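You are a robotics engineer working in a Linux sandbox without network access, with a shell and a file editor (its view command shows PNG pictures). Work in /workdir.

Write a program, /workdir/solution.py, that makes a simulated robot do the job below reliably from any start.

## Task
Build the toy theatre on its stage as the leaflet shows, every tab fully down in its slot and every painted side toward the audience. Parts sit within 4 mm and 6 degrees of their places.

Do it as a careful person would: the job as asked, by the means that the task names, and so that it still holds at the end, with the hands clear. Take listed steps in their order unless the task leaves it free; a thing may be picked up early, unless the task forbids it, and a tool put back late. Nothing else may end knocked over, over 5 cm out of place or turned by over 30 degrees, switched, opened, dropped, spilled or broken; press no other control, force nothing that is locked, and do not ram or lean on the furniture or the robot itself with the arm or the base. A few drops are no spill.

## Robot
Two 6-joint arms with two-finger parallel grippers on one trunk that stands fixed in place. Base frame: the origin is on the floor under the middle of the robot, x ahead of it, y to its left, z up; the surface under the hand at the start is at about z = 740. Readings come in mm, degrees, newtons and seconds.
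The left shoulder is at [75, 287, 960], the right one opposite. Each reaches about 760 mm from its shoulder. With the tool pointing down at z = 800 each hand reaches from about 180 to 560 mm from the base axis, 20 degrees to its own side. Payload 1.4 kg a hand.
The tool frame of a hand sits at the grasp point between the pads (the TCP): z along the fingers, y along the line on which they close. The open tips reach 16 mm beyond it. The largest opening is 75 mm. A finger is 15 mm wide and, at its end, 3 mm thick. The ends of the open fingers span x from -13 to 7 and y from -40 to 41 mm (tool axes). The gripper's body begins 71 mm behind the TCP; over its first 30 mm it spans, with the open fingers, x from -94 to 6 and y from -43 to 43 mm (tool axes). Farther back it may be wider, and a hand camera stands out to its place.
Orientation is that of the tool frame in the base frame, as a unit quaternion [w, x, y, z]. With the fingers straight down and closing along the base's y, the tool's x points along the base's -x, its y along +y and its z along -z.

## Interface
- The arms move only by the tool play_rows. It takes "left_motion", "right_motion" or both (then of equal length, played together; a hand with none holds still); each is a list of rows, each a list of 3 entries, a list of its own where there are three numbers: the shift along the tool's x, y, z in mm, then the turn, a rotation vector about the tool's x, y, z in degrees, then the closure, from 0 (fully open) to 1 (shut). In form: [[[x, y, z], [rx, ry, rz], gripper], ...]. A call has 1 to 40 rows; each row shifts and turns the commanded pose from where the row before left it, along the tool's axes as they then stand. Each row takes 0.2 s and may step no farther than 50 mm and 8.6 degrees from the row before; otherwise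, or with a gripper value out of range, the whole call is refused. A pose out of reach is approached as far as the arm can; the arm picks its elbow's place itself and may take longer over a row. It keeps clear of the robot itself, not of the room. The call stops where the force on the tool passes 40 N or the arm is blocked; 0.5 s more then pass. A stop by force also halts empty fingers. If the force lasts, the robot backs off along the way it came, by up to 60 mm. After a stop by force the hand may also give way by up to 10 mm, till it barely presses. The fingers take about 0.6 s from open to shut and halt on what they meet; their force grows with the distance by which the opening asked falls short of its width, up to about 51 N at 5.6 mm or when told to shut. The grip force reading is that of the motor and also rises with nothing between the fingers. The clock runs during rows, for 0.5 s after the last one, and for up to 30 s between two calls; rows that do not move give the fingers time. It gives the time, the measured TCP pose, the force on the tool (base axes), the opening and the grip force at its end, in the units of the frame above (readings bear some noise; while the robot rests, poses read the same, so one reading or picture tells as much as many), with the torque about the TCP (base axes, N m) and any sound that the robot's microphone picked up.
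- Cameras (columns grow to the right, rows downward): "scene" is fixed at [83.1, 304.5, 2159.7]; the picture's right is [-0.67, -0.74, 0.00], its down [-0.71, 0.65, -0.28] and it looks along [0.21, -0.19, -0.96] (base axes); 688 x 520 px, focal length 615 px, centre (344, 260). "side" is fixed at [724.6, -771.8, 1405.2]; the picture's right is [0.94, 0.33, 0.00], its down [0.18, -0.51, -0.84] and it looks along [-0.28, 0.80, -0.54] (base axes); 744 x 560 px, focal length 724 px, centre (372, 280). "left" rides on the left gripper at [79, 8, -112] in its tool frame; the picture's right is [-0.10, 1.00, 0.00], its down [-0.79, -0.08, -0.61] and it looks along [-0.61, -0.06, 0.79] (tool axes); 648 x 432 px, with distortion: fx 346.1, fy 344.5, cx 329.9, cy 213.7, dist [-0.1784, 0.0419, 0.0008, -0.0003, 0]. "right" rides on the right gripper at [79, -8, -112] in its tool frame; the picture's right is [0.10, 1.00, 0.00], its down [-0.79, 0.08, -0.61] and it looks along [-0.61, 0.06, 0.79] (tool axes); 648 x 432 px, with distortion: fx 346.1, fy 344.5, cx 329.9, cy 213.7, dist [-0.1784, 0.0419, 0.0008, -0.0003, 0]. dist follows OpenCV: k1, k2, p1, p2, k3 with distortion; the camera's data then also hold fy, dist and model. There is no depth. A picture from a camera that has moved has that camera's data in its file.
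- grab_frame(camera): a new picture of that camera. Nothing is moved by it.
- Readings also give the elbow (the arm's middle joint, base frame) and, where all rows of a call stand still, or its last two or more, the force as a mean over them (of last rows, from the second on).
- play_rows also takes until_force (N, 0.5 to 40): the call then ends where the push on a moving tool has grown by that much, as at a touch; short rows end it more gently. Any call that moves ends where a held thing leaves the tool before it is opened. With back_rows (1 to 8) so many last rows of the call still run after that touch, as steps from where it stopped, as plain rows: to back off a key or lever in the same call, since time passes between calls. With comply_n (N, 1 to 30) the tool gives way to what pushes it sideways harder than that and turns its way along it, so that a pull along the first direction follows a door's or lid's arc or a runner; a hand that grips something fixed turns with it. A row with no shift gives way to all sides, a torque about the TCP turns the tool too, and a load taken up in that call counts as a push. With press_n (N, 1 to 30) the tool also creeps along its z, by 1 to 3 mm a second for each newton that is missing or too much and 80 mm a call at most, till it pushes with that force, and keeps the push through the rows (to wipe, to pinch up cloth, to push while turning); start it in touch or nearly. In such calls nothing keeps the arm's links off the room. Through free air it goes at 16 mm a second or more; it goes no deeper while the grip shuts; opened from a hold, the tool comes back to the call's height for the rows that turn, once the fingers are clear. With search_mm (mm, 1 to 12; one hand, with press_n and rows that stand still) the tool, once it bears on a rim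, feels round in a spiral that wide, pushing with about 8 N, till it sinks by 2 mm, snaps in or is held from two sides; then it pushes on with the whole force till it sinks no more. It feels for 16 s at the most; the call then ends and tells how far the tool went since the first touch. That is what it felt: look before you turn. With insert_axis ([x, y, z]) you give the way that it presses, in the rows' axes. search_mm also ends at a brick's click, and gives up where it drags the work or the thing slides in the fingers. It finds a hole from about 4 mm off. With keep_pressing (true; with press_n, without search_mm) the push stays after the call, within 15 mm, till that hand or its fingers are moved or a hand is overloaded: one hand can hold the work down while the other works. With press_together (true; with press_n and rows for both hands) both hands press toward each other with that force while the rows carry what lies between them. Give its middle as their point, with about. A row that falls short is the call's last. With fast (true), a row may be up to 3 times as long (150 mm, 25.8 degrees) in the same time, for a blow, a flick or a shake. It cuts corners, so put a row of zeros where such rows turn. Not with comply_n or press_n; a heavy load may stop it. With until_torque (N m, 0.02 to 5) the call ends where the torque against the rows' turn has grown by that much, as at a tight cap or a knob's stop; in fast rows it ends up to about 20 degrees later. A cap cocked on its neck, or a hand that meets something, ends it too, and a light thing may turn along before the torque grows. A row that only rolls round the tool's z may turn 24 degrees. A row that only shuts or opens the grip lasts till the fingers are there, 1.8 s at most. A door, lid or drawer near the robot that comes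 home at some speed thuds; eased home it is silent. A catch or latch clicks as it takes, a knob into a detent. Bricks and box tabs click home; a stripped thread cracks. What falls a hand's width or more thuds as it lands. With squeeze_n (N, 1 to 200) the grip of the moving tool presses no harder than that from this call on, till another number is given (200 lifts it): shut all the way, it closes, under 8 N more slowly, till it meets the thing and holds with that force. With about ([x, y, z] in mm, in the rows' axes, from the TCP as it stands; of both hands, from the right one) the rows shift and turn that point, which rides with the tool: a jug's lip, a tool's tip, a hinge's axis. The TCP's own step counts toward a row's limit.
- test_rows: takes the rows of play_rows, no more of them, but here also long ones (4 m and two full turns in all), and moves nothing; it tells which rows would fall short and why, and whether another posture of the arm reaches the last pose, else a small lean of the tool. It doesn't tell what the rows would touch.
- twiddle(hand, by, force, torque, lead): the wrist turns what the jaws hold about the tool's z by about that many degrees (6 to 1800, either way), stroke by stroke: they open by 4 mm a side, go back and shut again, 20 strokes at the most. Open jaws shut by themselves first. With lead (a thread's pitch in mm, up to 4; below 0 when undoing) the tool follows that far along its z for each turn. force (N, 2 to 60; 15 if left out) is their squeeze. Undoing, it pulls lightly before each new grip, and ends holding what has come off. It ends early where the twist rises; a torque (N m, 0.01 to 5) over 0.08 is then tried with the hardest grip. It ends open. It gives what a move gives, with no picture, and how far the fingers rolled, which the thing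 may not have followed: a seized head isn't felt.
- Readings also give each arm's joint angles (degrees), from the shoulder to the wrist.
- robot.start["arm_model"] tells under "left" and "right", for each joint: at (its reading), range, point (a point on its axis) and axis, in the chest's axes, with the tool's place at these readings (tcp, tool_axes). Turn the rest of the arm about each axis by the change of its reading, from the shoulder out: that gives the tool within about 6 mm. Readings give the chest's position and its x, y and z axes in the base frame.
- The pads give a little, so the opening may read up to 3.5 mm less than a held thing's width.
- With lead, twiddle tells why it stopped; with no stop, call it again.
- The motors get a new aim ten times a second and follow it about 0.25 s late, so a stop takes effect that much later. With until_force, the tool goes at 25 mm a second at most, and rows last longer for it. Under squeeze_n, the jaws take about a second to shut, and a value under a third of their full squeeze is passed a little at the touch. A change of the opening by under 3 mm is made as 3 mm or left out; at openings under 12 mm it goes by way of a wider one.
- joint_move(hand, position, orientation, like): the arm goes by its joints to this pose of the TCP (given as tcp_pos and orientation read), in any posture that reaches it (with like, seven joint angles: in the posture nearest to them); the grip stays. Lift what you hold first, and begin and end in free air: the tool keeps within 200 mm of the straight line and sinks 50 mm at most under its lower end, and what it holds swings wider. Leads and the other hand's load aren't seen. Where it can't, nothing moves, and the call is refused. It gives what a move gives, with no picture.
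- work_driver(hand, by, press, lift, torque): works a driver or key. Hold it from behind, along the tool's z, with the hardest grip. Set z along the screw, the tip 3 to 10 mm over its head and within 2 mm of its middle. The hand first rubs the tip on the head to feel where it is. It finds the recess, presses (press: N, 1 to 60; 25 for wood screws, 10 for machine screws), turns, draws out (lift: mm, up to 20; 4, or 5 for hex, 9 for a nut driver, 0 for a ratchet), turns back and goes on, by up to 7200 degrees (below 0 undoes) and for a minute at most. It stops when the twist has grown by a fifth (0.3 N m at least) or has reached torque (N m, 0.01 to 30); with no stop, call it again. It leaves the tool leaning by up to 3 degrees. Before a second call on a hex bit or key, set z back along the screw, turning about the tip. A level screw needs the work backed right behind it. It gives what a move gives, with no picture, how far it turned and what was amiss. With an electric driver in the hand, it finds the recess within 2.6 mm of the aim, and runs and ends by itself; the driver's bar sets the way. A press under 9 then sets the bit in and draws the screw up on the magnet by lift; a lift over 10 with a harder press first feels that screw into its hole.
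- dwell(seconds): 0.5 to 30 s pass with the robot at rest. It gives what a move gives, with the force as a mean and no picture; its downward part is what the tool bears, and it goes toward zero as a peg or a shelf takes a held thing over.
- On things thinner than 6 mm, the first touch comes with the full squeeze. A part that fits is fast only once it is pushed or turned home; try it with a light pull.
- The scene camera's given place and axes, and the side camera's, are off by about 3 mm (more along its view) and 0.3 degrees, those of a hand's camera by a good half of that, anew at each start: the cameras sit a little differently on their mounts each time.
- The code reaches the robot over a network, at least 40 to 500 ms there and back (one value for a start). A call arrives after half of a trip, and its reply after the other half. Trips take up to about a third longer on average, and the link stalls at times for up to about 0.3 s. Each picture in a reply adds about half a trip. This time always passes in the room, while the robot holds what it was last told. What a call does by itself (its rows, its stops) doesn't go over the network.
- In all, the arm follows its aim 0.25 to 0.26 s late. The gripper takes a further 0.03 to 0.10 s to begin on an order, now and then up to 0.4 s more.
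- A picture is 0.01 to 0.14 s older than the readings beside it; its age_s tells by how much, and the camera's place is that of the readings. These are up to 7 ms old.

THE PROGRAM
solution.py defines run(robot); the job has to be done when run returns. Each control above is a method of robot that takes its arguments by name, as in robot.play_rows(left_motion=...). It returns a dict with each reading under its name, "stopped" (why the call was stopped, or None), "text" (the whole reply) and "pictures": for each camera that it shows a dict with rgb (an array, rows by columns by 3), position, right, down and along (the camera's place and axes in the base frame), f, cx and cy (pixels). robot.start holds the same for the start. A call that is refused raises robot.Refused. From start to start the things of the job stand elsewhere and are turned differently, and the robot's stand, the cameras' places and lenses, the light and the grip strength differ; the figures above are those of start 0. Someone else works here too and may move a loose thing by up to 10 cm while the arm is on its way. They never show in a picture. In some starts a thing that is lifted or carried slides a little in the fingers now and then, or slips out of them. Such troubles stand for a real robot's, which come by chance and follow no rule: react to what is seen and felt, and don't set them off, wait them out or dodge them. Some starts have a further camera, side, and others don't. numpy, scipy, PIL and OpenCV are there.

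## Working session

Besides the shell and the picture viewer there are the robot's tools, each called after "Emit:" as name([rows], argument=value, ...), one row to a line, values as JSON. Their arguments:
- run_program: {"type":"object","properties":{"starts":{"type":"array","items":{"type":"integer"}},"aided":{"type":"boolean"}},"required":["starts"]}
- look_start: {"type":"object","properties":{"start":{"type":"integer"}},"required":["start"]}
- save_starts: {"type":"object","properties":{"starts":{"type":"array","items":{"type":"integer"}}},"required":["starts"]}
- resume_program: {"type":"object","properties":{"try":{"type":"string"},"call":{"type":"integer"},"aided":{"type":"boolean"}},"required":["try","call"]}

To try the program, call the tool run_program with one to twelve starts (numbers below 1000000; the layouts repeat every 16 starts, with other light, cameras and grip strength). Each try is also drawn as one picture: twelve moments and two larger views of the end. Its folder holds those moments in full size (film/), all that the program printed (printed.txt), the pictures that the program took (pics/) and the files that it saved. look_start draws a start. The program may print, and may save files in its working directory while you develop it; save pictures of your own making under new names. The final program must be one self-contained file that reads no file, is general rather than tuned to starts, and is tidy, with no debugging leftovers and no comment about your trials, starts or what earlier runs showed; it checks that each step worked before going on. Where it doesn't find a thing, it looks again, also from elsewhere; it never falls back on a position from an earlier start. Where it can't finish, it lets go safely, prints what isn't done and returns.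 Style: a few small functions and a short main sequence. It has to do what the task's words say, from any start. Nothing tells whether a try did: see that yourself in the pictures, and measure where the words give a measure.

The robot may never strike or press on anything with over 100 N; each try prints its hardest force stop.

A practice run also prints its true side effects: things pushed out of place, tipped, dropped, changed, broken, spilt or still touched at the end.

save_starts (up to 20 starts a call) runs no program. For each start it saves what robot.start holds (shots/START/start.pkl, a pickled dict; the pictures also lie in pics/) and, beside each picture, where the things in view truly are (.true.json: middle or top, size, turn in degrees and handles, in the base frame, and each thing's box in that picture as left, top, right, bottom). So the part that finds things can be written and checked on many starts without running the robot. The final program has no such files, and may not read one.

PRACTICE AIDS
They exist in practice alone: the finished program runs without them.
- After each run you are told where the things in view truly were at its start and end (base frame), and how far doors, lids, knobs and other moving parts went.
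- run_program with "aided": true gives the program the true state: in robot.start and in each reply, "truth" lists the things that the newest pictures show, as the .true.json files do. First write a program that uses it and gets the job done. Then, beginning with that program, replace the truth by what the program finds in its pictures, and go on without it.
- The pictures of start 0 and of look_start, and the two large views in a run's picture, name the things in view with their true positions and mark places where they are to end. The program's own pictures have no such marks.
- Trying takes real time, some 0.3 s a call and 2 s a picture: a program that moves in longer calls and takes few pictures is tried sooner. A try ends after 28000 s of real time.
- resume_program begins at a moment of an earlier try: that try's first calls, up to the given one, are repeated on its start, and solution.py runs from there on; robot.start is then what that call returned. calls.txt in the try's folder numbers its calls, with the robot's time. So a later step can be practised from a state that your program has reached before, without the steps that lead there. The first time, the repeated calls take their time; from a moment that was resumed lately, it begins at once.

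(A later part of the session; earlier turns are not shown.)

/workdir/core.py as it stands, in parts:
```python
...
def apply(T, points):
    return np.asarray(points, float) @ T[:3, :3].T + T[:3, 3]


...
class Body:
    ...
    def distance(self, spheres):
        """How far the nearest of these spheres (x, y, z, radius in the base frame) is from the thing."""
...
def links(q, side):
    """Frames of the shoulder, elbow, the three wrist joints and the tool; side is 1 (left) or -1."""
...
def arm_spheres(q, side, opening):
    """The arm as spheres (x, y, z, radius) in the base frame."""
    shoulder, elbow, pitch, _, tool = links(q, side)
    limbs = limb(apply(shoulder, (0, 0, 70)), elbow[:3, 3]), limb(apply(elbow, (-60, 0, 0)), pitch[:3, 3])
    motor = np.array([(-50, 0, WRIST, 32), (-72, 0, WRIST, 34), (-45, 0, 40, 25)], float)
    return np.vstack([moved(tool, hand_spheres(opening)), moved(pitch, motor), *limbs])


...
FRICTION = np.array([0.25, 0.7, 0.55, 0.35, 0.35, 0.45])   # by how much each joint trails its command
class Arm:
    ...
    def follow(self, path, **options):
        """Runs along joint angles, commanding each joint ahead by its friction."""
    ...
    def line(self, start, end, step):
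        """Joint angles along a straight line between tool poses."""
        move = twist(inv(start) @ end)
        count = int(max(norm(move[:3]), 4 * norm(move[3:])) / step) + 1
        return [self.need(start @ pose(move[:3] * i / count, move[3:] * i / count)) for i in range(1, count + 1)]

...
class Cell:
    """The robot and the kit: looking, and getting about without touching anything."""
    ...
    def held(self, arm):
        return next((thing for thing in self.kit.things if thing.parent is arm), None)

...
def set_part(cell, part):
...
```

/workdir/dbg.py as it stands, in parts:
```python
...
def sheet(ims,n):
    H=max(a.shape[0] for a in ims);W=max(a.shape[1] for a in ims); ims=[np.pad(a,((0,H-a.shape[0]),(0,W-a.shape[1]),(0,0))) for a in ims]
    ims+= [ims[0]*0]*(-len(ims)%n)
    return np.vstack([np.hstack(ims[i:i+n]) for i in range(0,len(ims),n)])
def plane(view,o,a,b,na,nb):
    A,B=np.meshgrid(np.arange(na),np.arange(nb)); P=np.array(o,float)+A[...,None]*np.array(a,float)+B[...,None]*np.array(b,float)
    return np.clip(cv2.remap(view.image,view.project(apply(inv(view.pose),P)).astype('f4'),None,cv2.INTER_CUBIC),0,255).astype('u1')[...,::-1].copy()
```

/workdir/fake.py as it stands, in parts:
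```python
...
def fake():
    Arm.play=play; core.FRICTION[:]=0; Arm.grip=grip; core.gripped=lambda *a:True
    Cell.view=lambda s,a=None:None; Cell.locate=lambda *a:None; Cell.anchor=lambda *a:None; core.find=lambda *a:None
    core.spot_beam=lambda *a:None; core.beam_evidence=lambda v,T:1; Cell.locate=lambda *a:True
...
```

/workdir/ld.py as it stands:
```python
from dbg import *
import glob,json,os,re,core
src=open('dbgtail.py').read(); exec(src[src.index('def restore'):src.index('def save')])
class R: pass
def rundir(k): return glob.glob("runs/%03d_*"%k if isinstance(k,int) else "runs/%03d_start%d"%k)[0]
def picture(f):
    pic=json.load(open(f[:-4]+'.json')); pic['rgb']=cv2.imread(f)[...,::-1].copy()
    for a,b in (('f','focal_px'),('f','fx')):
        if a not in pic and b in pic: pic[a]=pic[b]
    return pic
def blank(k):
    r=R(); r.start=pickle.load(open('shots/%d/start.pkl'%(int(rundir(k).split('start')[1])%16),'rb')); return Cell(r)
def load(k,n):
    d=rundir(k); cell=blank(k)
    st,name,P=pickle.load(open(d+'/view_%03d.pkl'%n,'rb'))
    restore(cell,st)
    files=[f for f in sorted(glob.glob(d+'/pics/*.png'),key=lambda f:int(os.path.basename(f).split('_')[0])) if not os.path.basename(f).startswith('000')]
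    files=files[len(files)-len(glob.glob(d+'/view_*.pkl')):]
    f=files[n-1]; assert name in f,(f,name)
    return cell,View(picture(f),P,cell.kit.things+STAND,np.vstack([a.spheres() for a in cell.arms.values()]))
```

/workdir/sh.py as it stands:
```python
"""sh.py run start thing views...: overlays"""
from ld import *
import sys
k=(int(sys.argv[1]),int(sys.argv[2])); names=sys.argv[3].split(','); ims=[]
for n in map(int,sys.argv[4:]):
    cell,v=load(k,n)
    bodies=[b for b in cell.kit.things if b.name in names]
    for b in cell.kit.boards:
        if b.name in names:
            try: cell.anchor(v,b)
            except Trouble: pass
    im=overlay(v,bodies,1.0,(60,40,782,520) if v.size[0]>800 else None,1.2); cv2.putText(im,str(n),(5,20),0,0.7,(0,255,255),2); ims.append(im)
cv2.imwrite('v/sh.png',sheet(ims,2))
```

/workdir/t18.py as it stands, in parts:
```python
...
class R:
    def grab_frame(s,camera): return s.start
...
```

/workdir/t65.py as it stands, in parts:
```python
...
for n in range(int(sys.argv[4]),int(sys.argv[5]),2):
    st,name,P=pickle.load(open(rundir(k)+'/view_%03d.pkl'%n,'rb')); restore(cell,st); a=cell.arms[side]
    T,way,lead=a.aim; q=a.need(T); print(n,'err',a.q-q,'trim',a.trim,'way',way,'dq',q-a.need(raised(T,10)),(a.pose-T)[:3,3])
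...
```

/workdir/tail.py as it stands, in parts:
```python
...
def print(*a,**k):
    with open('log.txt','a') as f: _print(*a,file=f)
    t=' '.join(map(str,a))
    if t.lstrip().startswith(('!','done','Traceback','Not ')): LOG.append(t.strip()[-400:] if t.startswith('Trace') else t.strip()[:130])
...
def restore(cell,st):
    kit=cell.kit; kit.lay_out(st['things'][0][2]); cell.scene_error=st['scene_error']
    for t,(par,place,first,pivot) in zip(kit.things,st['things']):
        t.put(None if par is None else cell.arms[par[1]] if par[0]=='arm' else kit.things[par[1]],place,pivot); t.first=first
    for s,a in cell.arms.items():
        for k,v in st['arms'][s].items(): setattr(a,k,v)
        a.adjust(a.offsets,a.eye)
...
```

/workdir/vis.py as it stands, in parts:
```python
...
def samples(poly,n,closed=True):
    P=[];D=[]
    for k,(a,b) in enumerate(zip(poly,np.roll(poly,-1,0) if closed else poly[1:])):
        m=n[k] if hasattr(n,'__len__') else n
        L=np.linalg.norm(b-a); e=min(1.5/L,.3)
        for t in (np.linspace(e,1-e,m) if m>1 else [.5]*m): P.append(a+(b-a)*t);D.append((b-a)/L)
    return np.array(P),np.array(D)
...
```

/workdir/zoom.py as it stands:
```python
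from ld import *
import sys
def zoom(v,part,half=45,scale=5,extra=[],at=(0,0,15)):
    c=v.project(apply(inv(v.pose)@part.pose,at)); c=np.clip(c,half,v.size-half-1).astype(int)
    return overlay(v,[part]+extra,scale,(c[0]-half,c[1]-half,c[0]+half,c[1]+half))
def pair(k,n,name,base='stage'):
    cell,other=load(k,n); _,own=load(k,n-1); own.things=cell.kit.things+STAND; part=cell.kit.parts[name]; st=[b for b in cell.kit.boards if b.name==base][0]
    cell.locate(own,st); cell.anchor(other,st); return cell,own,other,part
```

```bash
cd /workdir; sed -n '/== doctor/,/== backdrop/p' runs/022_start44/log.txt | cut -c1-130 | grep -v "^       tab"; python3 sh.py 22 44 stage 80 84 87 90
```

```text
== doctor t1061 c360 p74 r1122
   pick doctor t1061 c360 p74 r1122 right cost 5.0 pinch(0,36) z=(0.00,0.50,-0.87) open 29
       loc v75 right rack n77 0.81 at[-95.6   1.3  -2.4  -0.2   0.2   0.3]
       grip 0 2.2
   insert t1089 c367 p75 r1142 stage [-26. -54.   0.]
       loc v76 stage n253 0.91 at[-92.5   4.1   0.4   0.3  -0.1   1.5]
       loc v77 stage n282 0.98 at[-91.4   0.9   0.4  -0.5   0.1   1.6]
     fit v77 doctor n68 0.78 d[0.43, 0.17, 0.29] mv[-0.5  1.3 -0.4  0.5  0.2 -0. ]
       loc v78 stage n237 0.88 at[-92.7   4.    0.4   0.3  -0.    1.5]
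       loc v79 stage n262 0.96 at[-90.9   0.5   0.8  -0.5   0.    1.7]
     fit v79 doctor n69 0.81 d[0.47, 0.18, 0.31] mv[-0.5 -0.1  0.  -0.   0.2 -0. ]
       grip 29.0 29.2
       loc v80 stage n205 0.88 at[-92.6   4.1   0.8   0.3   0.    1.4]
       loc v81 stage n275 0.97 at[-90.7  -0.1   1.6  -0.6  -0.    1.6]
     fit v81 doctor n177 0.85 d[0.07, 0.16, 0.15] mv[-0.5 -0.  -0.1  0.9  0.7  2. ]
   released doctor True [-0.5 -0.  -0.1  0.9  0.7  2. ]
== pink house t1149 c386 p81 r1222
   pick pink house t1149 c386 p81 r1222 left cost 5.5 pinch(14,75) z=(-0.00,-0.17,-0.98) open 29
       loc v82 left rack n145 0.88 at[-100.     3.     1.3    0.4   -0.1   -0.3]
       grip 0 2.2
   insert t1184 c394 p82 r1242 stage [ 58. -84.   0.]
       loc v83 stage n260 0.84 at[-91.7   0.1   0.7  -0.1   0.    1.3]
       loc v84 stage n191 0.86 at[-91.    3.5  -0.5   0.1   0.2   1.1]
     fit v84 pink hou n178 0.88 d[0.16, 0.1, 0.13] mv[ 0.2 -0.6 -2.1  0.1 -0.2  0.1]
       loc v85 stage n262 0.86 at[-91.6  -0.2   0.8  -0.1  -0.    1.3]
       loc v86 stage n200 0.87 at[-90.3   3.4   0.5   0.2   0.1   1. ]
     fit v86 pink hou n173 0.85 d[0.16, 0.1, 0.14] mv[ 0.1 -0.  -0.   0.  -0.1  0.2]
       rub 1.5
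       grip 29.0 29.0
       loc v87 stage n208 0.78 at[-90.4   0.8   1.7  -0.1  -0.    1.4]
       loc v88 stage n182 0.88 at[-89.5   3.4   1.4   0.2   0.    0.9]
     fit v88 pink hou n114 0.77 d[0.09, 0.19, 0.22] mv[-0.  -0.7 -1.1 -0.1 -2.5  0.2]
   released pink house True [-0.  -0.7 -1.1 -0.1 -2.5  0.2]
== orange house t1255 c415 p88 r1340
   pick orange house t1255 c415 p88 r1341 left cost 5.5 pinch(0,100) z=(0.00,-0.17,-0.98) open 29
       loc v89 left rack n122 0.95 at[-98.7   4.2  -0.4  -0.3  -0.1  -0.1]
       grip 0 2.2
   insert t1282 c422 p89 r1357 stage [58. 84.  0.]
       loc v90 stage n320 0.86 at[-91.9  -0.1   0.2  -0.    0.1   1.2]
       loc v91 stage n111 0.86 at[-92.3   5.3   1.8   0.6   0.3   1.1]
     fit v91 orange h n208 0.93 d[0.14, 0.11, 0.12] mv[-0.2 -1.9 -1.3  0.4  0.1  0.1]
       loc v92 stage n328 0.87 at[-91.7   0.1   0.   -0.1   0.1   1.3]
       loc v93 stage n99 0.83 at[-92.4   4.5   1.6   0.7   0.3   1.2]
     fit v93 orange h n185 0.87 d[0.15, 0.11, 0.13] mv[-0.2  0.1 -0.   0.   0.1  0.1]
       grip 29.0 29.2
       loc v94 stage n274 0.86 at[-91.5   2.1   1.   -0.1   0.1   1.5]
       loc v95 stage n88 0.81 at[-92.3   3.7   1.4   0.6   0.2   1.2]
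     fit v95 orange h n196 0.88 d[0.11, 0.18, 0.22] mv[ 0.3  0.  -1.1 -0.   0.  -0.1]
   released orange house True [ 0.3  0.  -1.1 -0.   0.  -0.1]
== backdrop t1318 c437 p95 r1415
```

View /workdir/v/sh.png

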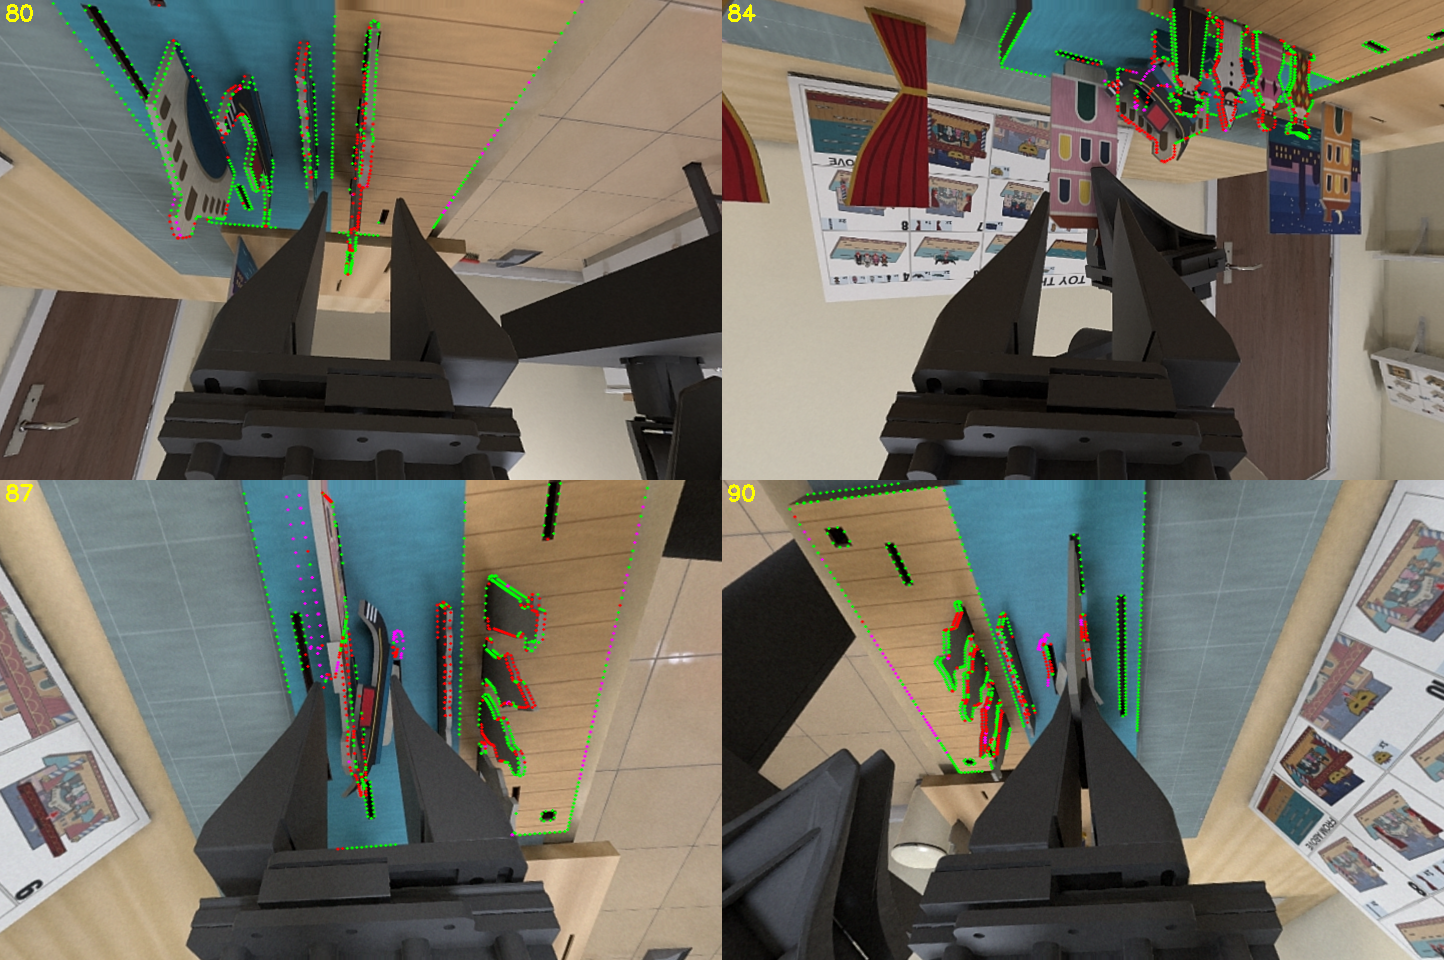

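```bash
cd /workdir; sed -n '386,404p' runs/022_start44/calls.txt | tr '\n' ';'; cat > t68.py <<'E'
from ld import *
import fake
fake.fake(); core.FRICTION[:]=0
def dense(thing,T):
    p=apply(T,thing.samples[:,:3]); return np.c_[p,np.zeros(len(p))]
def go(self,arm,path):
    qs=[arm.q]+list(path); worst=(99,); part=self.held(arm)
    for i,(a,b) in enumerate(zip(qs,qs[1:])):
        for t in np.linspace(0,1,6):
            q=a+(b-a)*t; s=arm_spheres(q,arm.side,arm.opening)
            if part: s=np.vstack([s,dense(part,links(q,arm.side)[-1]@part.place)])
            worst=min(worst,(self.kit.parts['gondola'].distance(s),i,len(qs)))
    print('  ',arm.name,part and part.name,'%.1f at %d of %d'%worst if len(worst)>1 else '-',end=''); arm.follow(path)
Cell.go=go
for seed in range(4):
    cell=blank((22,44)); restore(cell,pickle.load(open('runs/022_start44/st_386_pink_house.pkl','rb'))); cell.random=np.random.default_rng(seed)
    core.set_part(cell,cell.kit.parts['pink house']); print()
E
python3 t68.py
```

```text
386 1150.0 s grab_frame;387 1162.0 s play_rows;388 1170.7 s play_rows;389 1174.7 s play_rows;390 1175.0 s grab_frame;391 1177.5 s play_rows;392 1179.7 s play_rows;393 1181.3 s play_rows;394 1183.6 s play_rows;395 1192.8 s play_rows;396 1199.9 s play_rows;397 1210.0 s play_rows;398 1213.2 s play_rows;399 1225.1 s play_rows;400 1230.5 s play_rows;401 1233.0 s play_rows;402 1233.4 s grab_frame;403 1233.8 s grab_frame;404 1238.4 s play_rows;   left None -   right None 42.5 at 0 of 72   left pink house 25.5 at 52 of 54   right None 68.2 at 62 of 64
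   left None -   right None 42.5 at 0 of 72   left pink house 25.5 at 45 of 47   right None 68.2 at 71 of 74
   left None -   right None 42.5 at 0 of 72   left pink house 25.5 at 45 of 47   right None 68.2 at 62 of 64
   left None -   right None 42.5 at 0 of 72   left pink house 25.5 at 58 of 60   right None 68.2 at 69 of 72
```

```bash
cd /workdir; sed -n '/== right column/,/== crest/p' runs/022_start37/log.txt | cut -c1-130 | grep -v "^       tab" | tail -52 | grep -v "fit v12[45] beam"; ls runs/022_start44/film; grep -h spot runs/022_start3[2579]/log.txt runs/022_start4[24]/log.txt | uniq | cut -c1-70
```

```text
     fit v127 beam n110 0.96 d[0.43, 0.43, 1.06] mv[12.3  0.6  6.2 -0.9 -0.8 -0.2]
     fit v127 beam n166 0.74 d[0.46, 0.49, 1.12] mv[ 4.9 -4.3  3.4  0.2  0.7 -0.9]
     fit v127 beam n192 1.00 d[0.44, 0.42, 1.04] mv[-6.4  0.5 15.7  0.4 -0.5 -0.9]
     fit v127 beam n146 0.82 d[0.49, 0.53, 1.15] mv[ 3.2 -6.6 -6.2  0.4 -0.1  0.4]
     fit v127 beam n170 0.84 d[0.41, 0.36, 1.05] mv[ 6.4  5.  -3.9  0.6 -0.6  1.8]
     fit v127 beam n112 0.97 d[0.43, 0.43, 1.08] mv[12.  -1.  -6.2 -0.9  0.5  0.2]
     fit v127 beam n193 0.81 d[0.4, 0.39, 0.99] mv[  7.5   0.7 -13.7  -0.1  -1.    0.8]
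     fit v127 beam n203 0.85 d[0.39, 0.38, 0.99] mv[ -6.7  -0.3 -15.5   0.5   0.7   0.9]
beam t1319 c425 p127 r1469 [-200.   120.    -9.2 -127.3   -0.   127.3]
   pick beam t1319 c425 p127 r1473 left cost 6.0 pinch(75,12) z=(0.94,0.34,0.00) open 50
   !TROUBLE the beam is not seen where it should be t1339 c427 p128 r1485 ['pick', 'approach', 'locate', 'find', 'find']
   !find failed v128 beam
Trying again: the beam is not seen where it should be.
       spot [-200.   120.    -9.2 -127.3   -0.   127.3]
       loc v129 stage n147 0.85 at[ 0.1 -0.1  0.1 -0.  -0.   0. ]
       loc v129 left rack n343 1.00 at[-1.9  0.7  0.5  0.  -0.   0.3]
       loc v129 right rack n321 0.94 at[-0.1 -0.1  0.2 -0.  -0.  -0.1]
       spot [-200.   120.    -9.2 -127.3   -0.   127.3]
       loc v130 stage n146 0.85 at[ 0.1 -0.1  0.1 -0.  -0.   0. ]
       loc v130 left rack n343 1.00 at[-1.9  0.7  0.5  0.  -0.   0.3]
       loc v130 right rack n326 0.96 at[-0.1 -0.1  0.2 -0.  -0.  -0.1]
     fit v131 beam n91 0.98 d[0.44, 0.44, 1.1] mv[11.5  0.7  6.3 -0.8 -0.4  0.1]
     fit v131 beam n201 0.71 d[0.32, 0.33, 0.92] mv[13.8 -6.2  6.6  0.2 -0.7 -1.2]
     fit v131 beam n189 0.99 d[0.42, 0.44, 1.02] mv[-6.3  0.3 15.8  0.2 -0.4 -0.8]
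     fit v131 beam n139 0.75 d[0.64, 0.62, 1.65] mv[ 3.6 -3.9 -7.6 -0.4  1.   0.1]
     fit v131 beam n171 0.78 d[0.72, 0.47, 1.91] mv[ 9.4  5.3 -5.   0.2 -0.5  1.1]
     fit v131 beam n99 0.98 d[0.41, 0.43, 1.08] mv[11.4 -1.  -6.2 -0.8  0.1 -0. ]
     fit v131 beam n190 0.79 d[0.51, 0.63, 1.29] mv[  7.9  -2.7 -12.5   0.4  -1.1   0.5]
     fit v131 beam n195 0.82 d[0.39, 0.38, 0.96] mv[ -7.6  -0.8 -13.2   0.1   1.1   0.7]
beam t1370 c434 p131 r1523 [-200.   120.    -9.2 -127.3   -0.   127.3]
   pick beam t1370 c434 p131 r1527 left cost 6.0 pinch(75,12) z=(0.94,0.34,0.00) open 50
     fit v132 beam n199 0.97 d[0.1, 1.1, 0.67] mv[14.4  2.8  8.9 -0.8 -1.7 -0.2]
     fit v133 beam n204 0.99 d[0.08, 1.02, 0.51] mv[12.2  2.3 -0.7  0.   1.6 -0.9]
       grip 0 23.4
== beam t1412 c444 p133 r1554
   pick beam t1412 c444 p133 r1554 right cost 4.7 pinch(0,17) z=(0.00,0.17,-0.98) open 50
     fit v134 beam n189 0.94 d[0.43, 0.32, 0.23] mv[-2.  -4.   0.6 -0.6 -0.   1.1]
       grip 0 21.4
       grip 50.0 50.2
   insert t1443 c454 p134 r1582 stage [-82.4   0.2 126. ]
       loc v135 stage n90 0.85 at[-1.1  3.7  0.3  0.6  0.1  0.2]
       loc v136 stage n125 0.93 at[ 0.1 -1.1 -0.1 -0.1  0.2 -0. ]
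     fit v136 beam n279 0.85 d[0.13, 0.05, 0.07] mv[-0.1  0.2 -1.6  0.3 -0.   0.1]
       loc v137 stage n89 0.89 at[-1.2  3.9  0.2  0.5  0.1  0.3]
       loc v138 stage n120 0.92 at[ 0.2 -0.1 -1.3 -0.1  0.2 -0.1]
     fit v138 beam n295 0.84 d[0.12, 0.05, 0.07] mv[-0.1 -0.   0.1 -0.1 -0.1  0.1]
       grip 50.0 50.4
       loc v139 stage n87 0.86 at[ 0.3  2.4  0.7  0.6  0.  -0. ]
       loc v140 stage n123 0.92 at[ 0.   0.9 -2.  -0.   0.3 -0.1]
     fit v140 beam n510 0.86 d[0.05, 0.12, 0.07] mv[ 1.2 -0.   0.1  0.1 -2.9 -0.1]
   released beam True [ 1.2 -0.   0.1  0.1 -2.9 -0.1]
== crest t1482 c471 p140 r1632
00_0s.png
01_58s.png
02_128s.png
03_235s.png
04_350s.png
05_555s.png
06_805s.png
07_1010s.png
08_1256s.png
09_1645s.png
10_1967s.png
11_2234s.png
       spot [-152.    -0.   -22.7   -0.    -0.    -3. ]
       spot [-152.     8.   -22.7   -0.    -0.    -3. ]
       spot [-152.     8.   -22.7   -0.    -0.     0. ]
       spot [-152.     8.   -22.7   -0.    -0.    -3. ]
       spot [-152.     8.   -22.7   -0.    -0.     0. ]
       spot [-88.  272.   -5.4  -0.   -0.    3. ]
       spot [-92.  280.   -4.2  -0.   -0.    0. ]
       spot [-152.     8.   -21.2    0.     0.    -0. ]
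       spot [-152.     8.   -21.2    0.    -0.   180. ]
       spot [-212.   120.   -21.2    0.     0.     0. ]
       spot [-200.   120.    -9.2 -127.3   -0.   127.3]
       spot [-212.   160.   -22.2   -0.    -0.     0. ]
       spot [-200.   160.   -10.2  127.3   -0.  -127.3]
       spot [ -60. -296.    5.   -0.   90.   -0.]
       spot [ -60.  -296.     6.9   -0.    90.    -0. ]
       spot [ -60.  -296.     2.2   -0.    90.    -0. ]
       spot [ -64.  -304.     3.9   -0.    90.    -0. ]
       spot [ -64.  -304.     6.8   -0.    90.    -0. ]
       spot [-156.     0.   -21.8    0.     0.     0. ]
       spot [-152.     8.   -21.8    0.     0.     0. ]
       spot [-116.   272.    -5.5    0.     0.     0. ]
       spot [-116.   280.     3.2    0.     0.     0. ]
       spot [-180.    88.   -21.8   -0.    -0.     3. ]
       spot [-180.    88.   -21.8    0.    -0.  -180. ]
       spot [-112.  -296.    -1.3    0.    -0.  -180. ]
       spot [-112.  -296.    -1.2    0.    -0.  -180. ]
       spot [-116.  -296.    -7.8    0.    -0.  -180. ]
```

```bash
cd /workdir; cat > t69.py <<'E'
from zoom import *
ims=[]
for k in ((22,37),(22,36)):
    n=[i for i in range(10,20) if pickle.load(open(rundir(k)+'/view_%03d.pkl'%i,'rb'))[1]=='scene'][0]
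    cell,v=load(k,n); S=cell.kit.stage.place
    im=plane(v,apply(S,(-260,480,-22)),S[:3,1]*-0.75,S[:3,0]*0.75,1280,560)
    for x in range(-250,151,50): cv2.line(im,(0,int((x+260)/.75)),(12,int((x+260)/.75)),(0,0,255),1); cv2.putText(im,str(x),(14,int((x+260)/.75)+4),0,0.4,(0,0,255))
    for y in range(-450,451,50): cv2.putText(im,'|%d'%y,(int((480-y)/.75)-2,550),0,0.4,(0,0,255))
    ims.append(im)
cv2.imwrite('v/sh.png',sheet(ims,1))
E
python3 t69.py
```

```text
(no output)
```

View /workdir/v/sh.png

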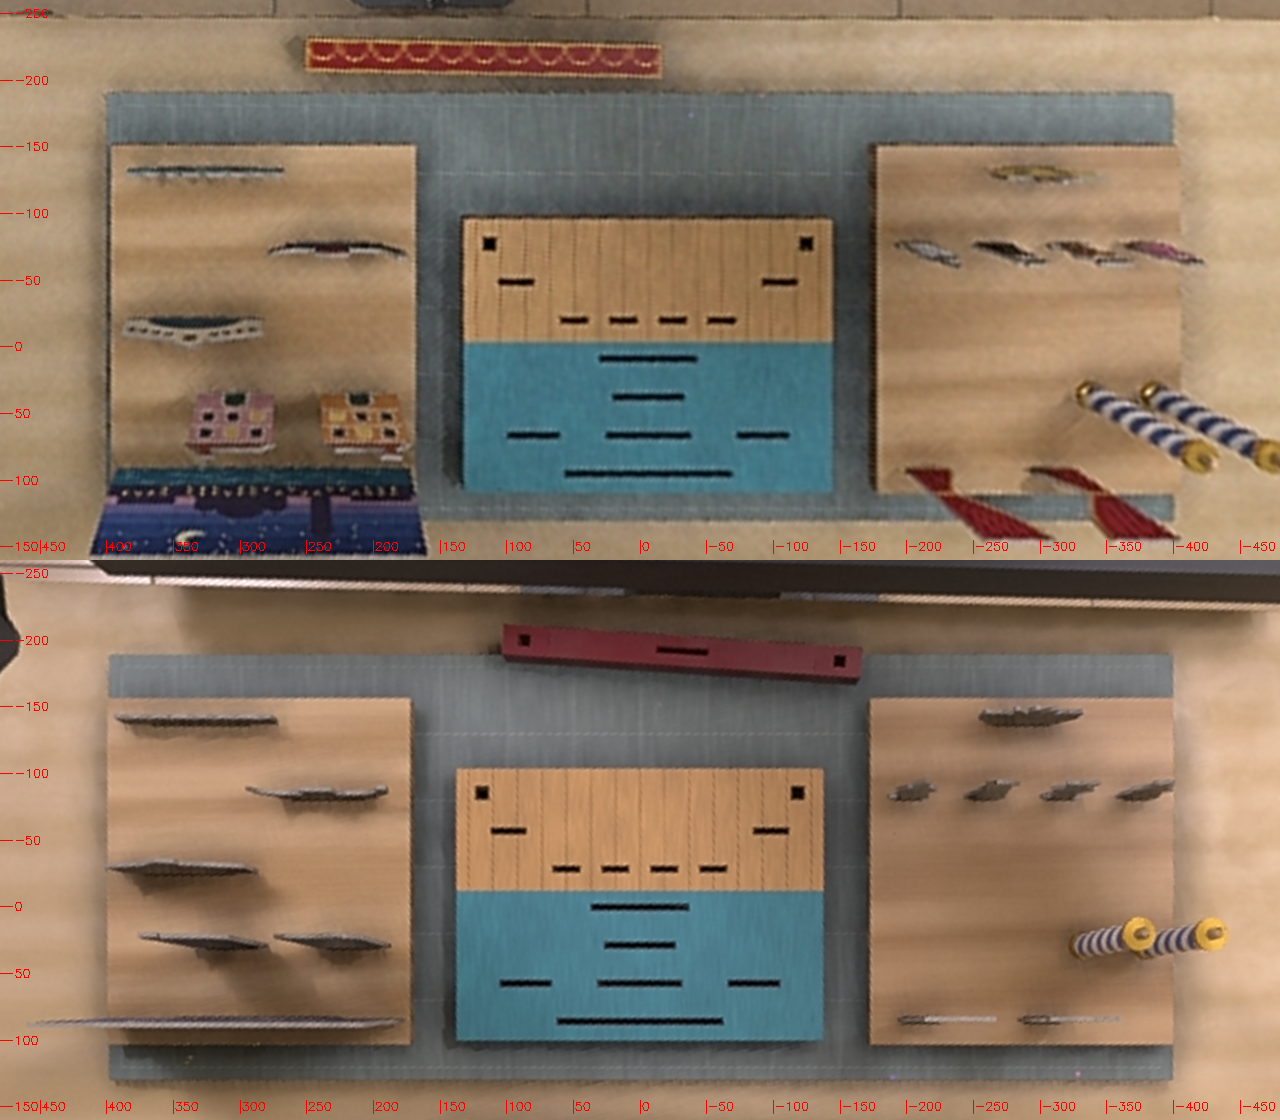

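```bash
cd /workdir; cat > solution.py <<'E'
def run(robot):
    def look(tag):
        for c in ("left","right","scene","side"):
            try: r=robot.grab_frame(camera=c)
            except Exception as e: continue
            if c in("scene",): print(tag,[(t['name'],t['centre'],t['tilt']) for t in r.get('truth',[]) if any(k in t['name'] for k in ('gondola','column','pink house'))])
    s=robot.start
    print({k:v for k,v in s.items() if k.startswith(('left_','right_')) and any(x in k for x in('tcp','force','moment','width'))})
    look('at')
    if 19<s['right_grip_width']<24:
        r=robot.dwell(seconds=3); print(r['right_wrist_force'],r['right_moment'],r['right_tcp_pos'])
        look('dwell')
        r=robot.play_rows(right_motion=[[[0,0,0],[0,0,0],1-27/75]]*3); print(r['text'][:600])
        look('open')
E
```

```text
(no output)
```

Emit:
resume_program(try="022_start36", call=447, aided=true)

```text
start 36: the program ran to its end; ended at 1542 s after 14 calls; force stops 0; side effects: th beam is still touched; th column0 does not stay where it was left; picture: runs/023_start36/film.png
truly, at the start (base frame, mm): toy stage middle [388.0, 46.0, 760.0], turned -91.0 degrees; cream bridge middle [371.0, 379.0, 795.0], turned -91.0 degrees; black gondola middle [313.0, 277.0, 781.0], turned -91.0 degrees; teal wave strip middle [261.0, 373.0, 771.0], turned -91.0 degrees; red harlequin figure middle [300.0, -262.0, 791.0], turned -91.0 degrees; pink lady figure middle [299.0, -318.0, 791.0], turned -91.0 degrees; white clown figure middle [303.0, -151.0, 794.0], turned -91.0 degrees; black doctor figure middle [301.0, -207.0, 792.0], turned -91.0 degrees; orange house middle [423.0, 257.0, 822.0], turned -91.0 degrees; pink house middle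 [425.0, 347.0, 822.0], turned -91.0 degrees; blue backdrop middle [481.0, 326.0, 829.0], turned -91.0 degrees; left red curtain middle [467.0, -168.0, 822.0], turned -91.0 degrees; right red curtain middle [465.0, -248.0, 822.0], turned -91.0 degrees; gold mask crest middle [246.0, -233.0, 784.0], turned -91.0 degrees; striped column middle [410.0, -282.0, 829.0], turned -91.0 degrees; striped column middle [408.0, -329.0, 829.0], turned -91.0 degrees
truly, at the end (base frame, mm): toy stage middle [388.0, 46.0, 760.0], turned -91.0 degrees; cream bridge middle [446.0, 44.0, 800.0], turned -91.0 degrees; black gondola middle [418.0, 44.0, 786.0], turned -91.0 degrees; teal wave strip middle [390.0, 45.0, 776.0], turned -91.0 degrees; red harlequin figure middle [363.0, 100.0, 796.0], turned -92.0 degrees; pink lady figure middle [362.0, 64.0, 796.0], turned -91.0 degrees; white clown figure middle [361.0, 28.0, 799.0], turned -91.0 degrees; black doctor figure middle [360.0, -8.0, 797.0], turned -92.0 degrees; orange house middle [448.0, 128.0, 827.0], turned -92.0 degrees; pink house middle [447.0, -40.0, 827.0], turned -91.0 degrees; blue backdrop middle [474.0, 43.0, 834.0], turned -91.0 degrees; left red curtain middle [336.0, 140.0, 827.0], turned -92.0 degrees; right red curtain middle [331.0, -44.0, 827.0], turned -92.0 degrees; gold mask crest middle [244.0, -232.0, 784.0], turned -92.0 degrees; striped column middle [309.0, 150.0, 837.0], turned -87.0 degrees; striped column middle [307.0, -77.0, 835.0], turned -87.0 degrees
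{'left_tcp_pos': [165.9, 126.8, 1066.7], 'left_wrist_force': [1.9, -0.9, 1.0], 'left_moment': [0.05, 0.07, -0.08], 'left_grip_width': 29.4, 'left_finger_force': 0.1, 'right_tcp_pos': [303.8, 45.6, 930.5], 'right_wrist_force': [2.9, 1.5, 5.7], 'right_moment': [-0.31, 0.01, 0.04], 'right_grip_width': 21.1, 'right_finger_force': 51.0}
at [('black gondola', [418.0, 44.0, 786.0], 0), ('pink house', [447.0, -40.0, 827.0], 3), ('striped column', [309.0, 165.0, 834.0], 1), ('striped column', [303.0, -68.0, 834.0], 0)]
[2.4, 1.3, 4.6] [-0.28, 0.05, 0.04] [303.6, 45.8, 930.5]
dwell [('black gondola', [418.0, 44.0, 786.0], 0), ('pink house', [447.0, -40.0, 827.0], 3), ('striped column', [309.0, 165.0, 834.0], 1), ('striped column', [303.0, -67.0, 834.0], 0)]
time: 1540.7
left_tcp_pos: [165.8, 126.9, 1066.4]
left_orientation: [0.327, 0.211, 0.916, -0.097]
left_wrist_force: [0.6, -1.0, 1.4]
left_mean force: [1.42, -0.15, 1.43]
left_moment: [0.06, 0.04, -0.07]
left_grip_width: 29.4
left_finger_force: 0.1
left_joint angles: [72.3, -33.6, 0.0, 112.7, 69.4, 115.9, 38.9]
left_elbow: [22.1, 419.9, 1180.0]
right_tcp_pos: [303.7, 45.1, 930.6]
right_orientation: [0.192, -0.663, 0.691, 0.214]
right_wrist_force: [0.3, -0.9, 0.3]
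right_mean force: [0.39, -0.06, -0.03]
right_moment: [-0.02, 0.02, -0.01]
right_grip_width: 27.3
right_finger_force: 0.1
right_joint 
open [('black gondola', [418.0, 44.0, 786.0], 0), ('pink house', [447.0, -40.0, 827.0], 3), ('striped column', [309.0, 150.0, 837.0], 11), ('striped column', [307.0, -77.0, 835.0], 8)]
```

Emit:
resume_program(try="022_start44", call=397, aided=true)

```text
start 44: the program ran to its end; ended at 1212 s after 4 calls; force stops 0; side effects: th house r is still touched; picture: runs/024_start44/film.png
truly, at the start (base frame, mm): toy stage middle [530.0, 111.0, 760.0], turned -89.0 degrees; cream bridge middle [499.0, 443.0, 795.0], turned -89.0 degrees; black gondola middle [446.0, 339.0, 781.0], turned -89.0 degrees; teal wave strip middle [389.0, 433.0, 771.0], turned -89.0 degrees; red harlequin figure middle [455.0, -200.0, 791.0], turned -89.0 degrees; pink lady figure middle [455.0, -257.0, 791.0], turned -89.0 degrees; white clown figure middle [453.0, -89.0, 794.0], turned -89.0 degrees; black doctor figure middle [454.0, -145.0, 792.0], turned -89.0 degrees; orange house middle [556.0, 323.0, 822.0], turned -89.0 degrees; pink house middle [555.0, 414.0, 822.0], turned -89.0 degrees; blue backdrop middle [612.0, 394.0, 829.0], turned -89.0 degrees; left red curtain middle [618.0, -100.0, 822.0], turned -89.0 degrees; right red curtain middle [619.0, -179.0, 822.0], turned -89.0 degrees; gold mask crest middle [399.0, -173.0, 784.0], turned -89.0 degrees; striped column middle [565.0, -215.0, 829.0], turned -89.0 degrees; striped column middle [566.0, -262.0, 829.0], turned -89.0 degrees
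truly, at the end (base frame, mm): toy stage middle [439.0, 111.0, 760.0], turned -88.0 degrees; cream bridge middle [497.0, 113.0, 800.0], turned -88.0 degrees; black gondola middle [469.0, 112.0, 786.0], turned -88.0 degrees; teal wave strip middle [440.0, 111.0, 776.0], turned -88.0 degrees; red harlequin figure middle [410.0, 164.0, 796.0], turned -88.0 degrees; pink lady figure middle [412.0, 128.0, 796.0], turned -88.0 degrees; white clown figure middle [414.0, 91.0, 799.0], turned -88.0 degrees; black doctor figure middle [415.0, 56.0, 797.0], turned -88.0 degrees; orange house middle [459.0, 325.0, 822.0], turned -89.0 degrees; pink house middle [460.0, 75.0, 902.0], turned -95.0 degrees; blue backdrop middle [512.0, 395.0, 829.0], turned -89.0 degrees; left red curtain middle [518.0, -98.0, 822.0], turned -89.0 degrees; right red curtain middle [520.0, -178.0, 822.0], turned -89.0 degrees; gold mask crest middle [303.0, -173.0, 784.0], turned -89.0 degrees; striped column middle [469.0, -214.0, 829.0], turned -87.0 degrees; striped column middle [471.0, -261.0, 829.0], turned -88.0 degrees
{'left_tcp_pos': [458.2, 76.9, 929.4], 'left_wrist_force': [-3.4, 1.1, 0.4], 'left_moment': [0.08, 0.01, -0.05], 'left_grip_width': 2.0, 'left_finger_force': 53.0, 'right_tcp_pos': [267.1, -397.0, 1020.6], 'right_wrist_force': [2.9, -0.7, 1.6], 'right_moment': [0.01, -0.05, 0.06], 'right_grip_width': 29.2, 'right_finger_force': 0.0}
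at [('black gondola', [469.0, 112.0, 786.0], 0), ('pink house', [460.0, 75.0, 902.0], 17), ('striped column', [469.0, -214.0, 829.0], 0), ('striped column', [471.0, -261.0, 829.0], 0)]
```

```bash
cd /workdir; ls runs/023_start36/pics runs/024_start44/pics | tr '\n' ' '; python3 - <<'E'
import cv2,glob,numpy as np
from dbg import sheet
f=sorted(glob.glob('runs/023_start36/pics/*_left.png')); g=sorted(glob.glob('runs/023_start36/pics/*_side.png')); print(f,g)
ims=[cv2.resize(cv2.imread(x)[0:200,180:560],None,fx=3,fy=3,interpolation=cv2.INTER_CUBIC) for x in f[-2:]]
cv2.imwrite('v/sh.png',sheet(ims,1))
E
```

```text
runs/023_start36/pics: 504_left.json 504_left.png 505_right.json 505_right.png 506_scene.json 506_scene.png 507_side.json 507_side.png 509_left.json 509_left.png 510_right.json 510_right.png 511_scene.json 511_scene.png 512_side.json 512_side.png 514_left.json 514_left.png 515_right.json 515_right.png 516_scene.json 516_scene.png 517_side.json 517_side.png  runs/024_start44/pics: 451_left.json 451_left.png 452_right.json 452_right.png 453_scene.json 453_scene.png 454_side.json 454_side.png ['runs/023_start36/pics/504_left.png', 'runs/023_start36/pics/509_left.png', 'runs/023_start36/pics/514_left.png'] ['runs/023_start36/pics/507_side.png', 'runs/023_start36/pics/512_side.png', 'runs/023_start36/pics/517_side.png']
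```

View /workdir/v/sh.png

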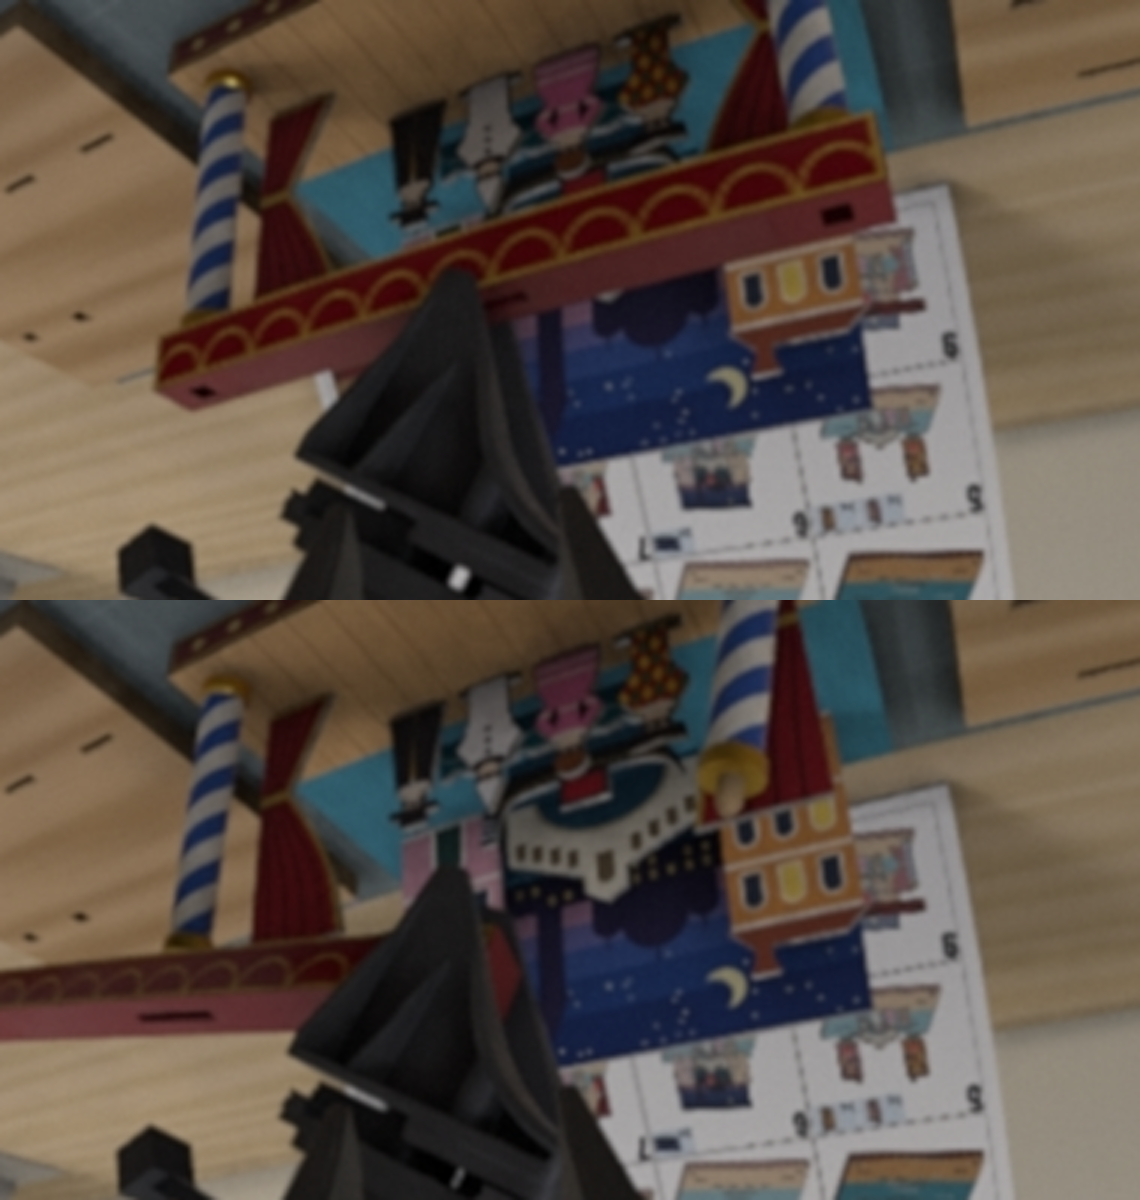

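```bash
cd /workdir; cat > solution.py <<'E'
def run(robot):
    def look(tag,r0):
        r=robot.grab_frame(camera="left"); r=robot.grab_frame(camera="side")
        print(tag,r0['time'],r0['right_tcp_pos'],r0['right_wrist_force'],r0['right_moment'],r0['right_grip_width'],[(t['centre'],t['tilt']) for t in r.get('truth',[]) if 'column' in t['name']])
    look('start',robot.start)
    import numpy as np
    from scipy.spatial.transform import Rotation
    w,x,y,z=robot.start['right_orientation']; up=Rotation.from_quat([x,y,z,w]).inv().apply([0,0,1.0])
    for k in range(3):
        look('up',robot.play_rows(right_motion=[[(up*2.5).tolist(),[0,0,0],1]]))
    look('open',robot.play_rows(right_motion=[[[0,0,0],[0,0,0],1-27/75]]))
    look('dwell',robot.dwell(seconds=2))
    look('open',robot.play_rows(right_motion=[[[0,0,0],[0,0,0],1-50/75]]))
    look('dwell',robot.dwell(seconds=2))
E
```

```text
(no output)
```

Emit:
resume_program(try="022_start36", call=447, aided=true)

```text
start 36: the program ran to its end; ended at 1548 s after 23 calls; force stops 0; side effects: none; picture: runs/025_start36/film.png
truly, at the start (base frame, mm): toy stage middle [388.0, 46.0, 760.0], turned -91.0 degrees; cream bridge middle [371.0, 379.0, 795.0], turned -91.0 degrees; black gondola middle [313.0, 277.0, 781.0], turned -91.0 degrees; teal wave strip middle [261.0, 373.0, 771.0], turned -91.0 degrees; red harlequin figure middle [300.0, -262.0, 791.0], turned -91.0 degrees; pink lady figure middle [299.0, -318.0, 791.0], turned -91.0 degrees; white clown figure middle [303.0, -151.0, 794.0], turned -91.0 degrees; black doctor figure middle [301.0, -207.0, 792.0], turned -91.0 degrees; orange house middle [423.0, 257.0, 822.0], turned -91.0 degrees; pink house middle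 [425.0, 347.0, 822.0], turned -91.0 degrees; blue backdrop middle [481.0, 326.0, 829.0], turned -91.0 degrees; left red curtain middle [467.0, -168.0, 822.0], turned -91.0 degrees; right red curtain middle [465.0, -248.0, 822.0], turned -91.0 degrees; gold mask crest middle [246.0, -233.0, 784.0], turned -91.0 degrees; striped column middle [410.0, -282.0, 829.0], turned -91.0 degrees; striped column middle [408.0, -329.0, 829.0], turned -91.0 degrees
truly, at the end (base frame, mm): toy stage middle [388.0, 46.0, 760.0], turned -91.0 degrees; cream bridge middle [446.0, 44.0, 800.0], turned -91.0 degrees; black gondola middle [418.0, 44.0, 786.0], turned -91.0 degrees; teal wave strip middle [390.0, 45.0, 776.0], turned -91.0 degrees; red harlequin figure middle [363.0, 100.0, 796.0], turned -92.0 degrees; pink lady figure middle [362.0, 64.0, 796.0], turned -91.0 degrees; white clown figure middle [361.0, 28.0, 799.0], turned -91.0 degrees; black doctor figure middle [360.0, -8.0, 797.0], turned -92.0 degrees; orange house middle [448.0, 128.0, 827.0], turned -92.0 degrees; pink house middle [447.0, -40.0, 827.0], turned -91.0 degrees; blue backdrop middle [474.0, 43.0, 834.0], turned -91.0 degrees; left red curtain middle [336.0, 139.0, 827.0], turned -92.0 degrees; right red curtain middle [331.0, -45.0, 827.0], turned -92.0 degrees; gold mask crest middle [244.0, -232.0, 784.0], turned -92.0 degrees; striped column middle [309.0, 164.0, 834.0], turned -91.0 degrees; striped column middle [303.0, -68.0, 834.0], turned -92.0 degrees
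start 1533.0 [303.8, 45.6, 930.5] [2.9, 1.5, 5.7] [-0.31, 0.01, 0.04] 21.1 [([309.0, 165.0, 834.0], 1), ([303.0, -68.0, 834.0], 0)]
up 1534.6 [303.6, 45.6, 930.7] [1.1, 0.6, 1.6] [-0.07, 0.04, 0.04] 21.1 [([309.0, 165.0, 834.0], 1), ([303.0, -68.0, 834.0], 0)]
up 1536.1 [303.5, 45.6, 930.8] [3.0, 1.8, 0.6] [0.04, -0.01, 0.07] 21.1 [([309.0, 165.0, 834.0], 1), ([303.0, -68.0, 834.0], 0)]
up 1537.5 [303.7, 45.5, 930.8] [-2.1, -2.6, -1.6] [0.11, 0.0, -0.01] 21.1 [([309.0, 165.0, 834.0], 1), ([303.0, -68.0, 834.0], 0)]
open 1539.1 [303.7, 45.6, 930.9] [1.3, -0.1, 0.1] [0.0, 0.01, 0.02] 27.0 [([309.0, 164.0, 834.0], 0), ([303.0, -68.0, 834.0], 0)]
dwell 1542.3 [303.7, 45.6, 930.9] [1.3, 0.4, -1.0] [0.01, -0.01, -0.01] 27.0 [([309.0, 164.0, 834.0], 0), ([303.0, -68.0, 834.0], 0)]
open 1544.0 [303.0, 44.8, 930.5] [-1.4, -2.7, -1.6] [0.05, -0.01, 0.06] 50.2 [([309.0, 164.0, 834.0], 0), ([303.0, -68.0, 834.0], 0)]
dwell 1547.2 [303.0, 45.0, 930.7] [-2.6, -2.9, -1.6] [0.03, 0.01, 0.04] 50.2 [([309.0, 164.0, 834.0], 0), ([303.0, -68.0, 834.0], 0)]
```

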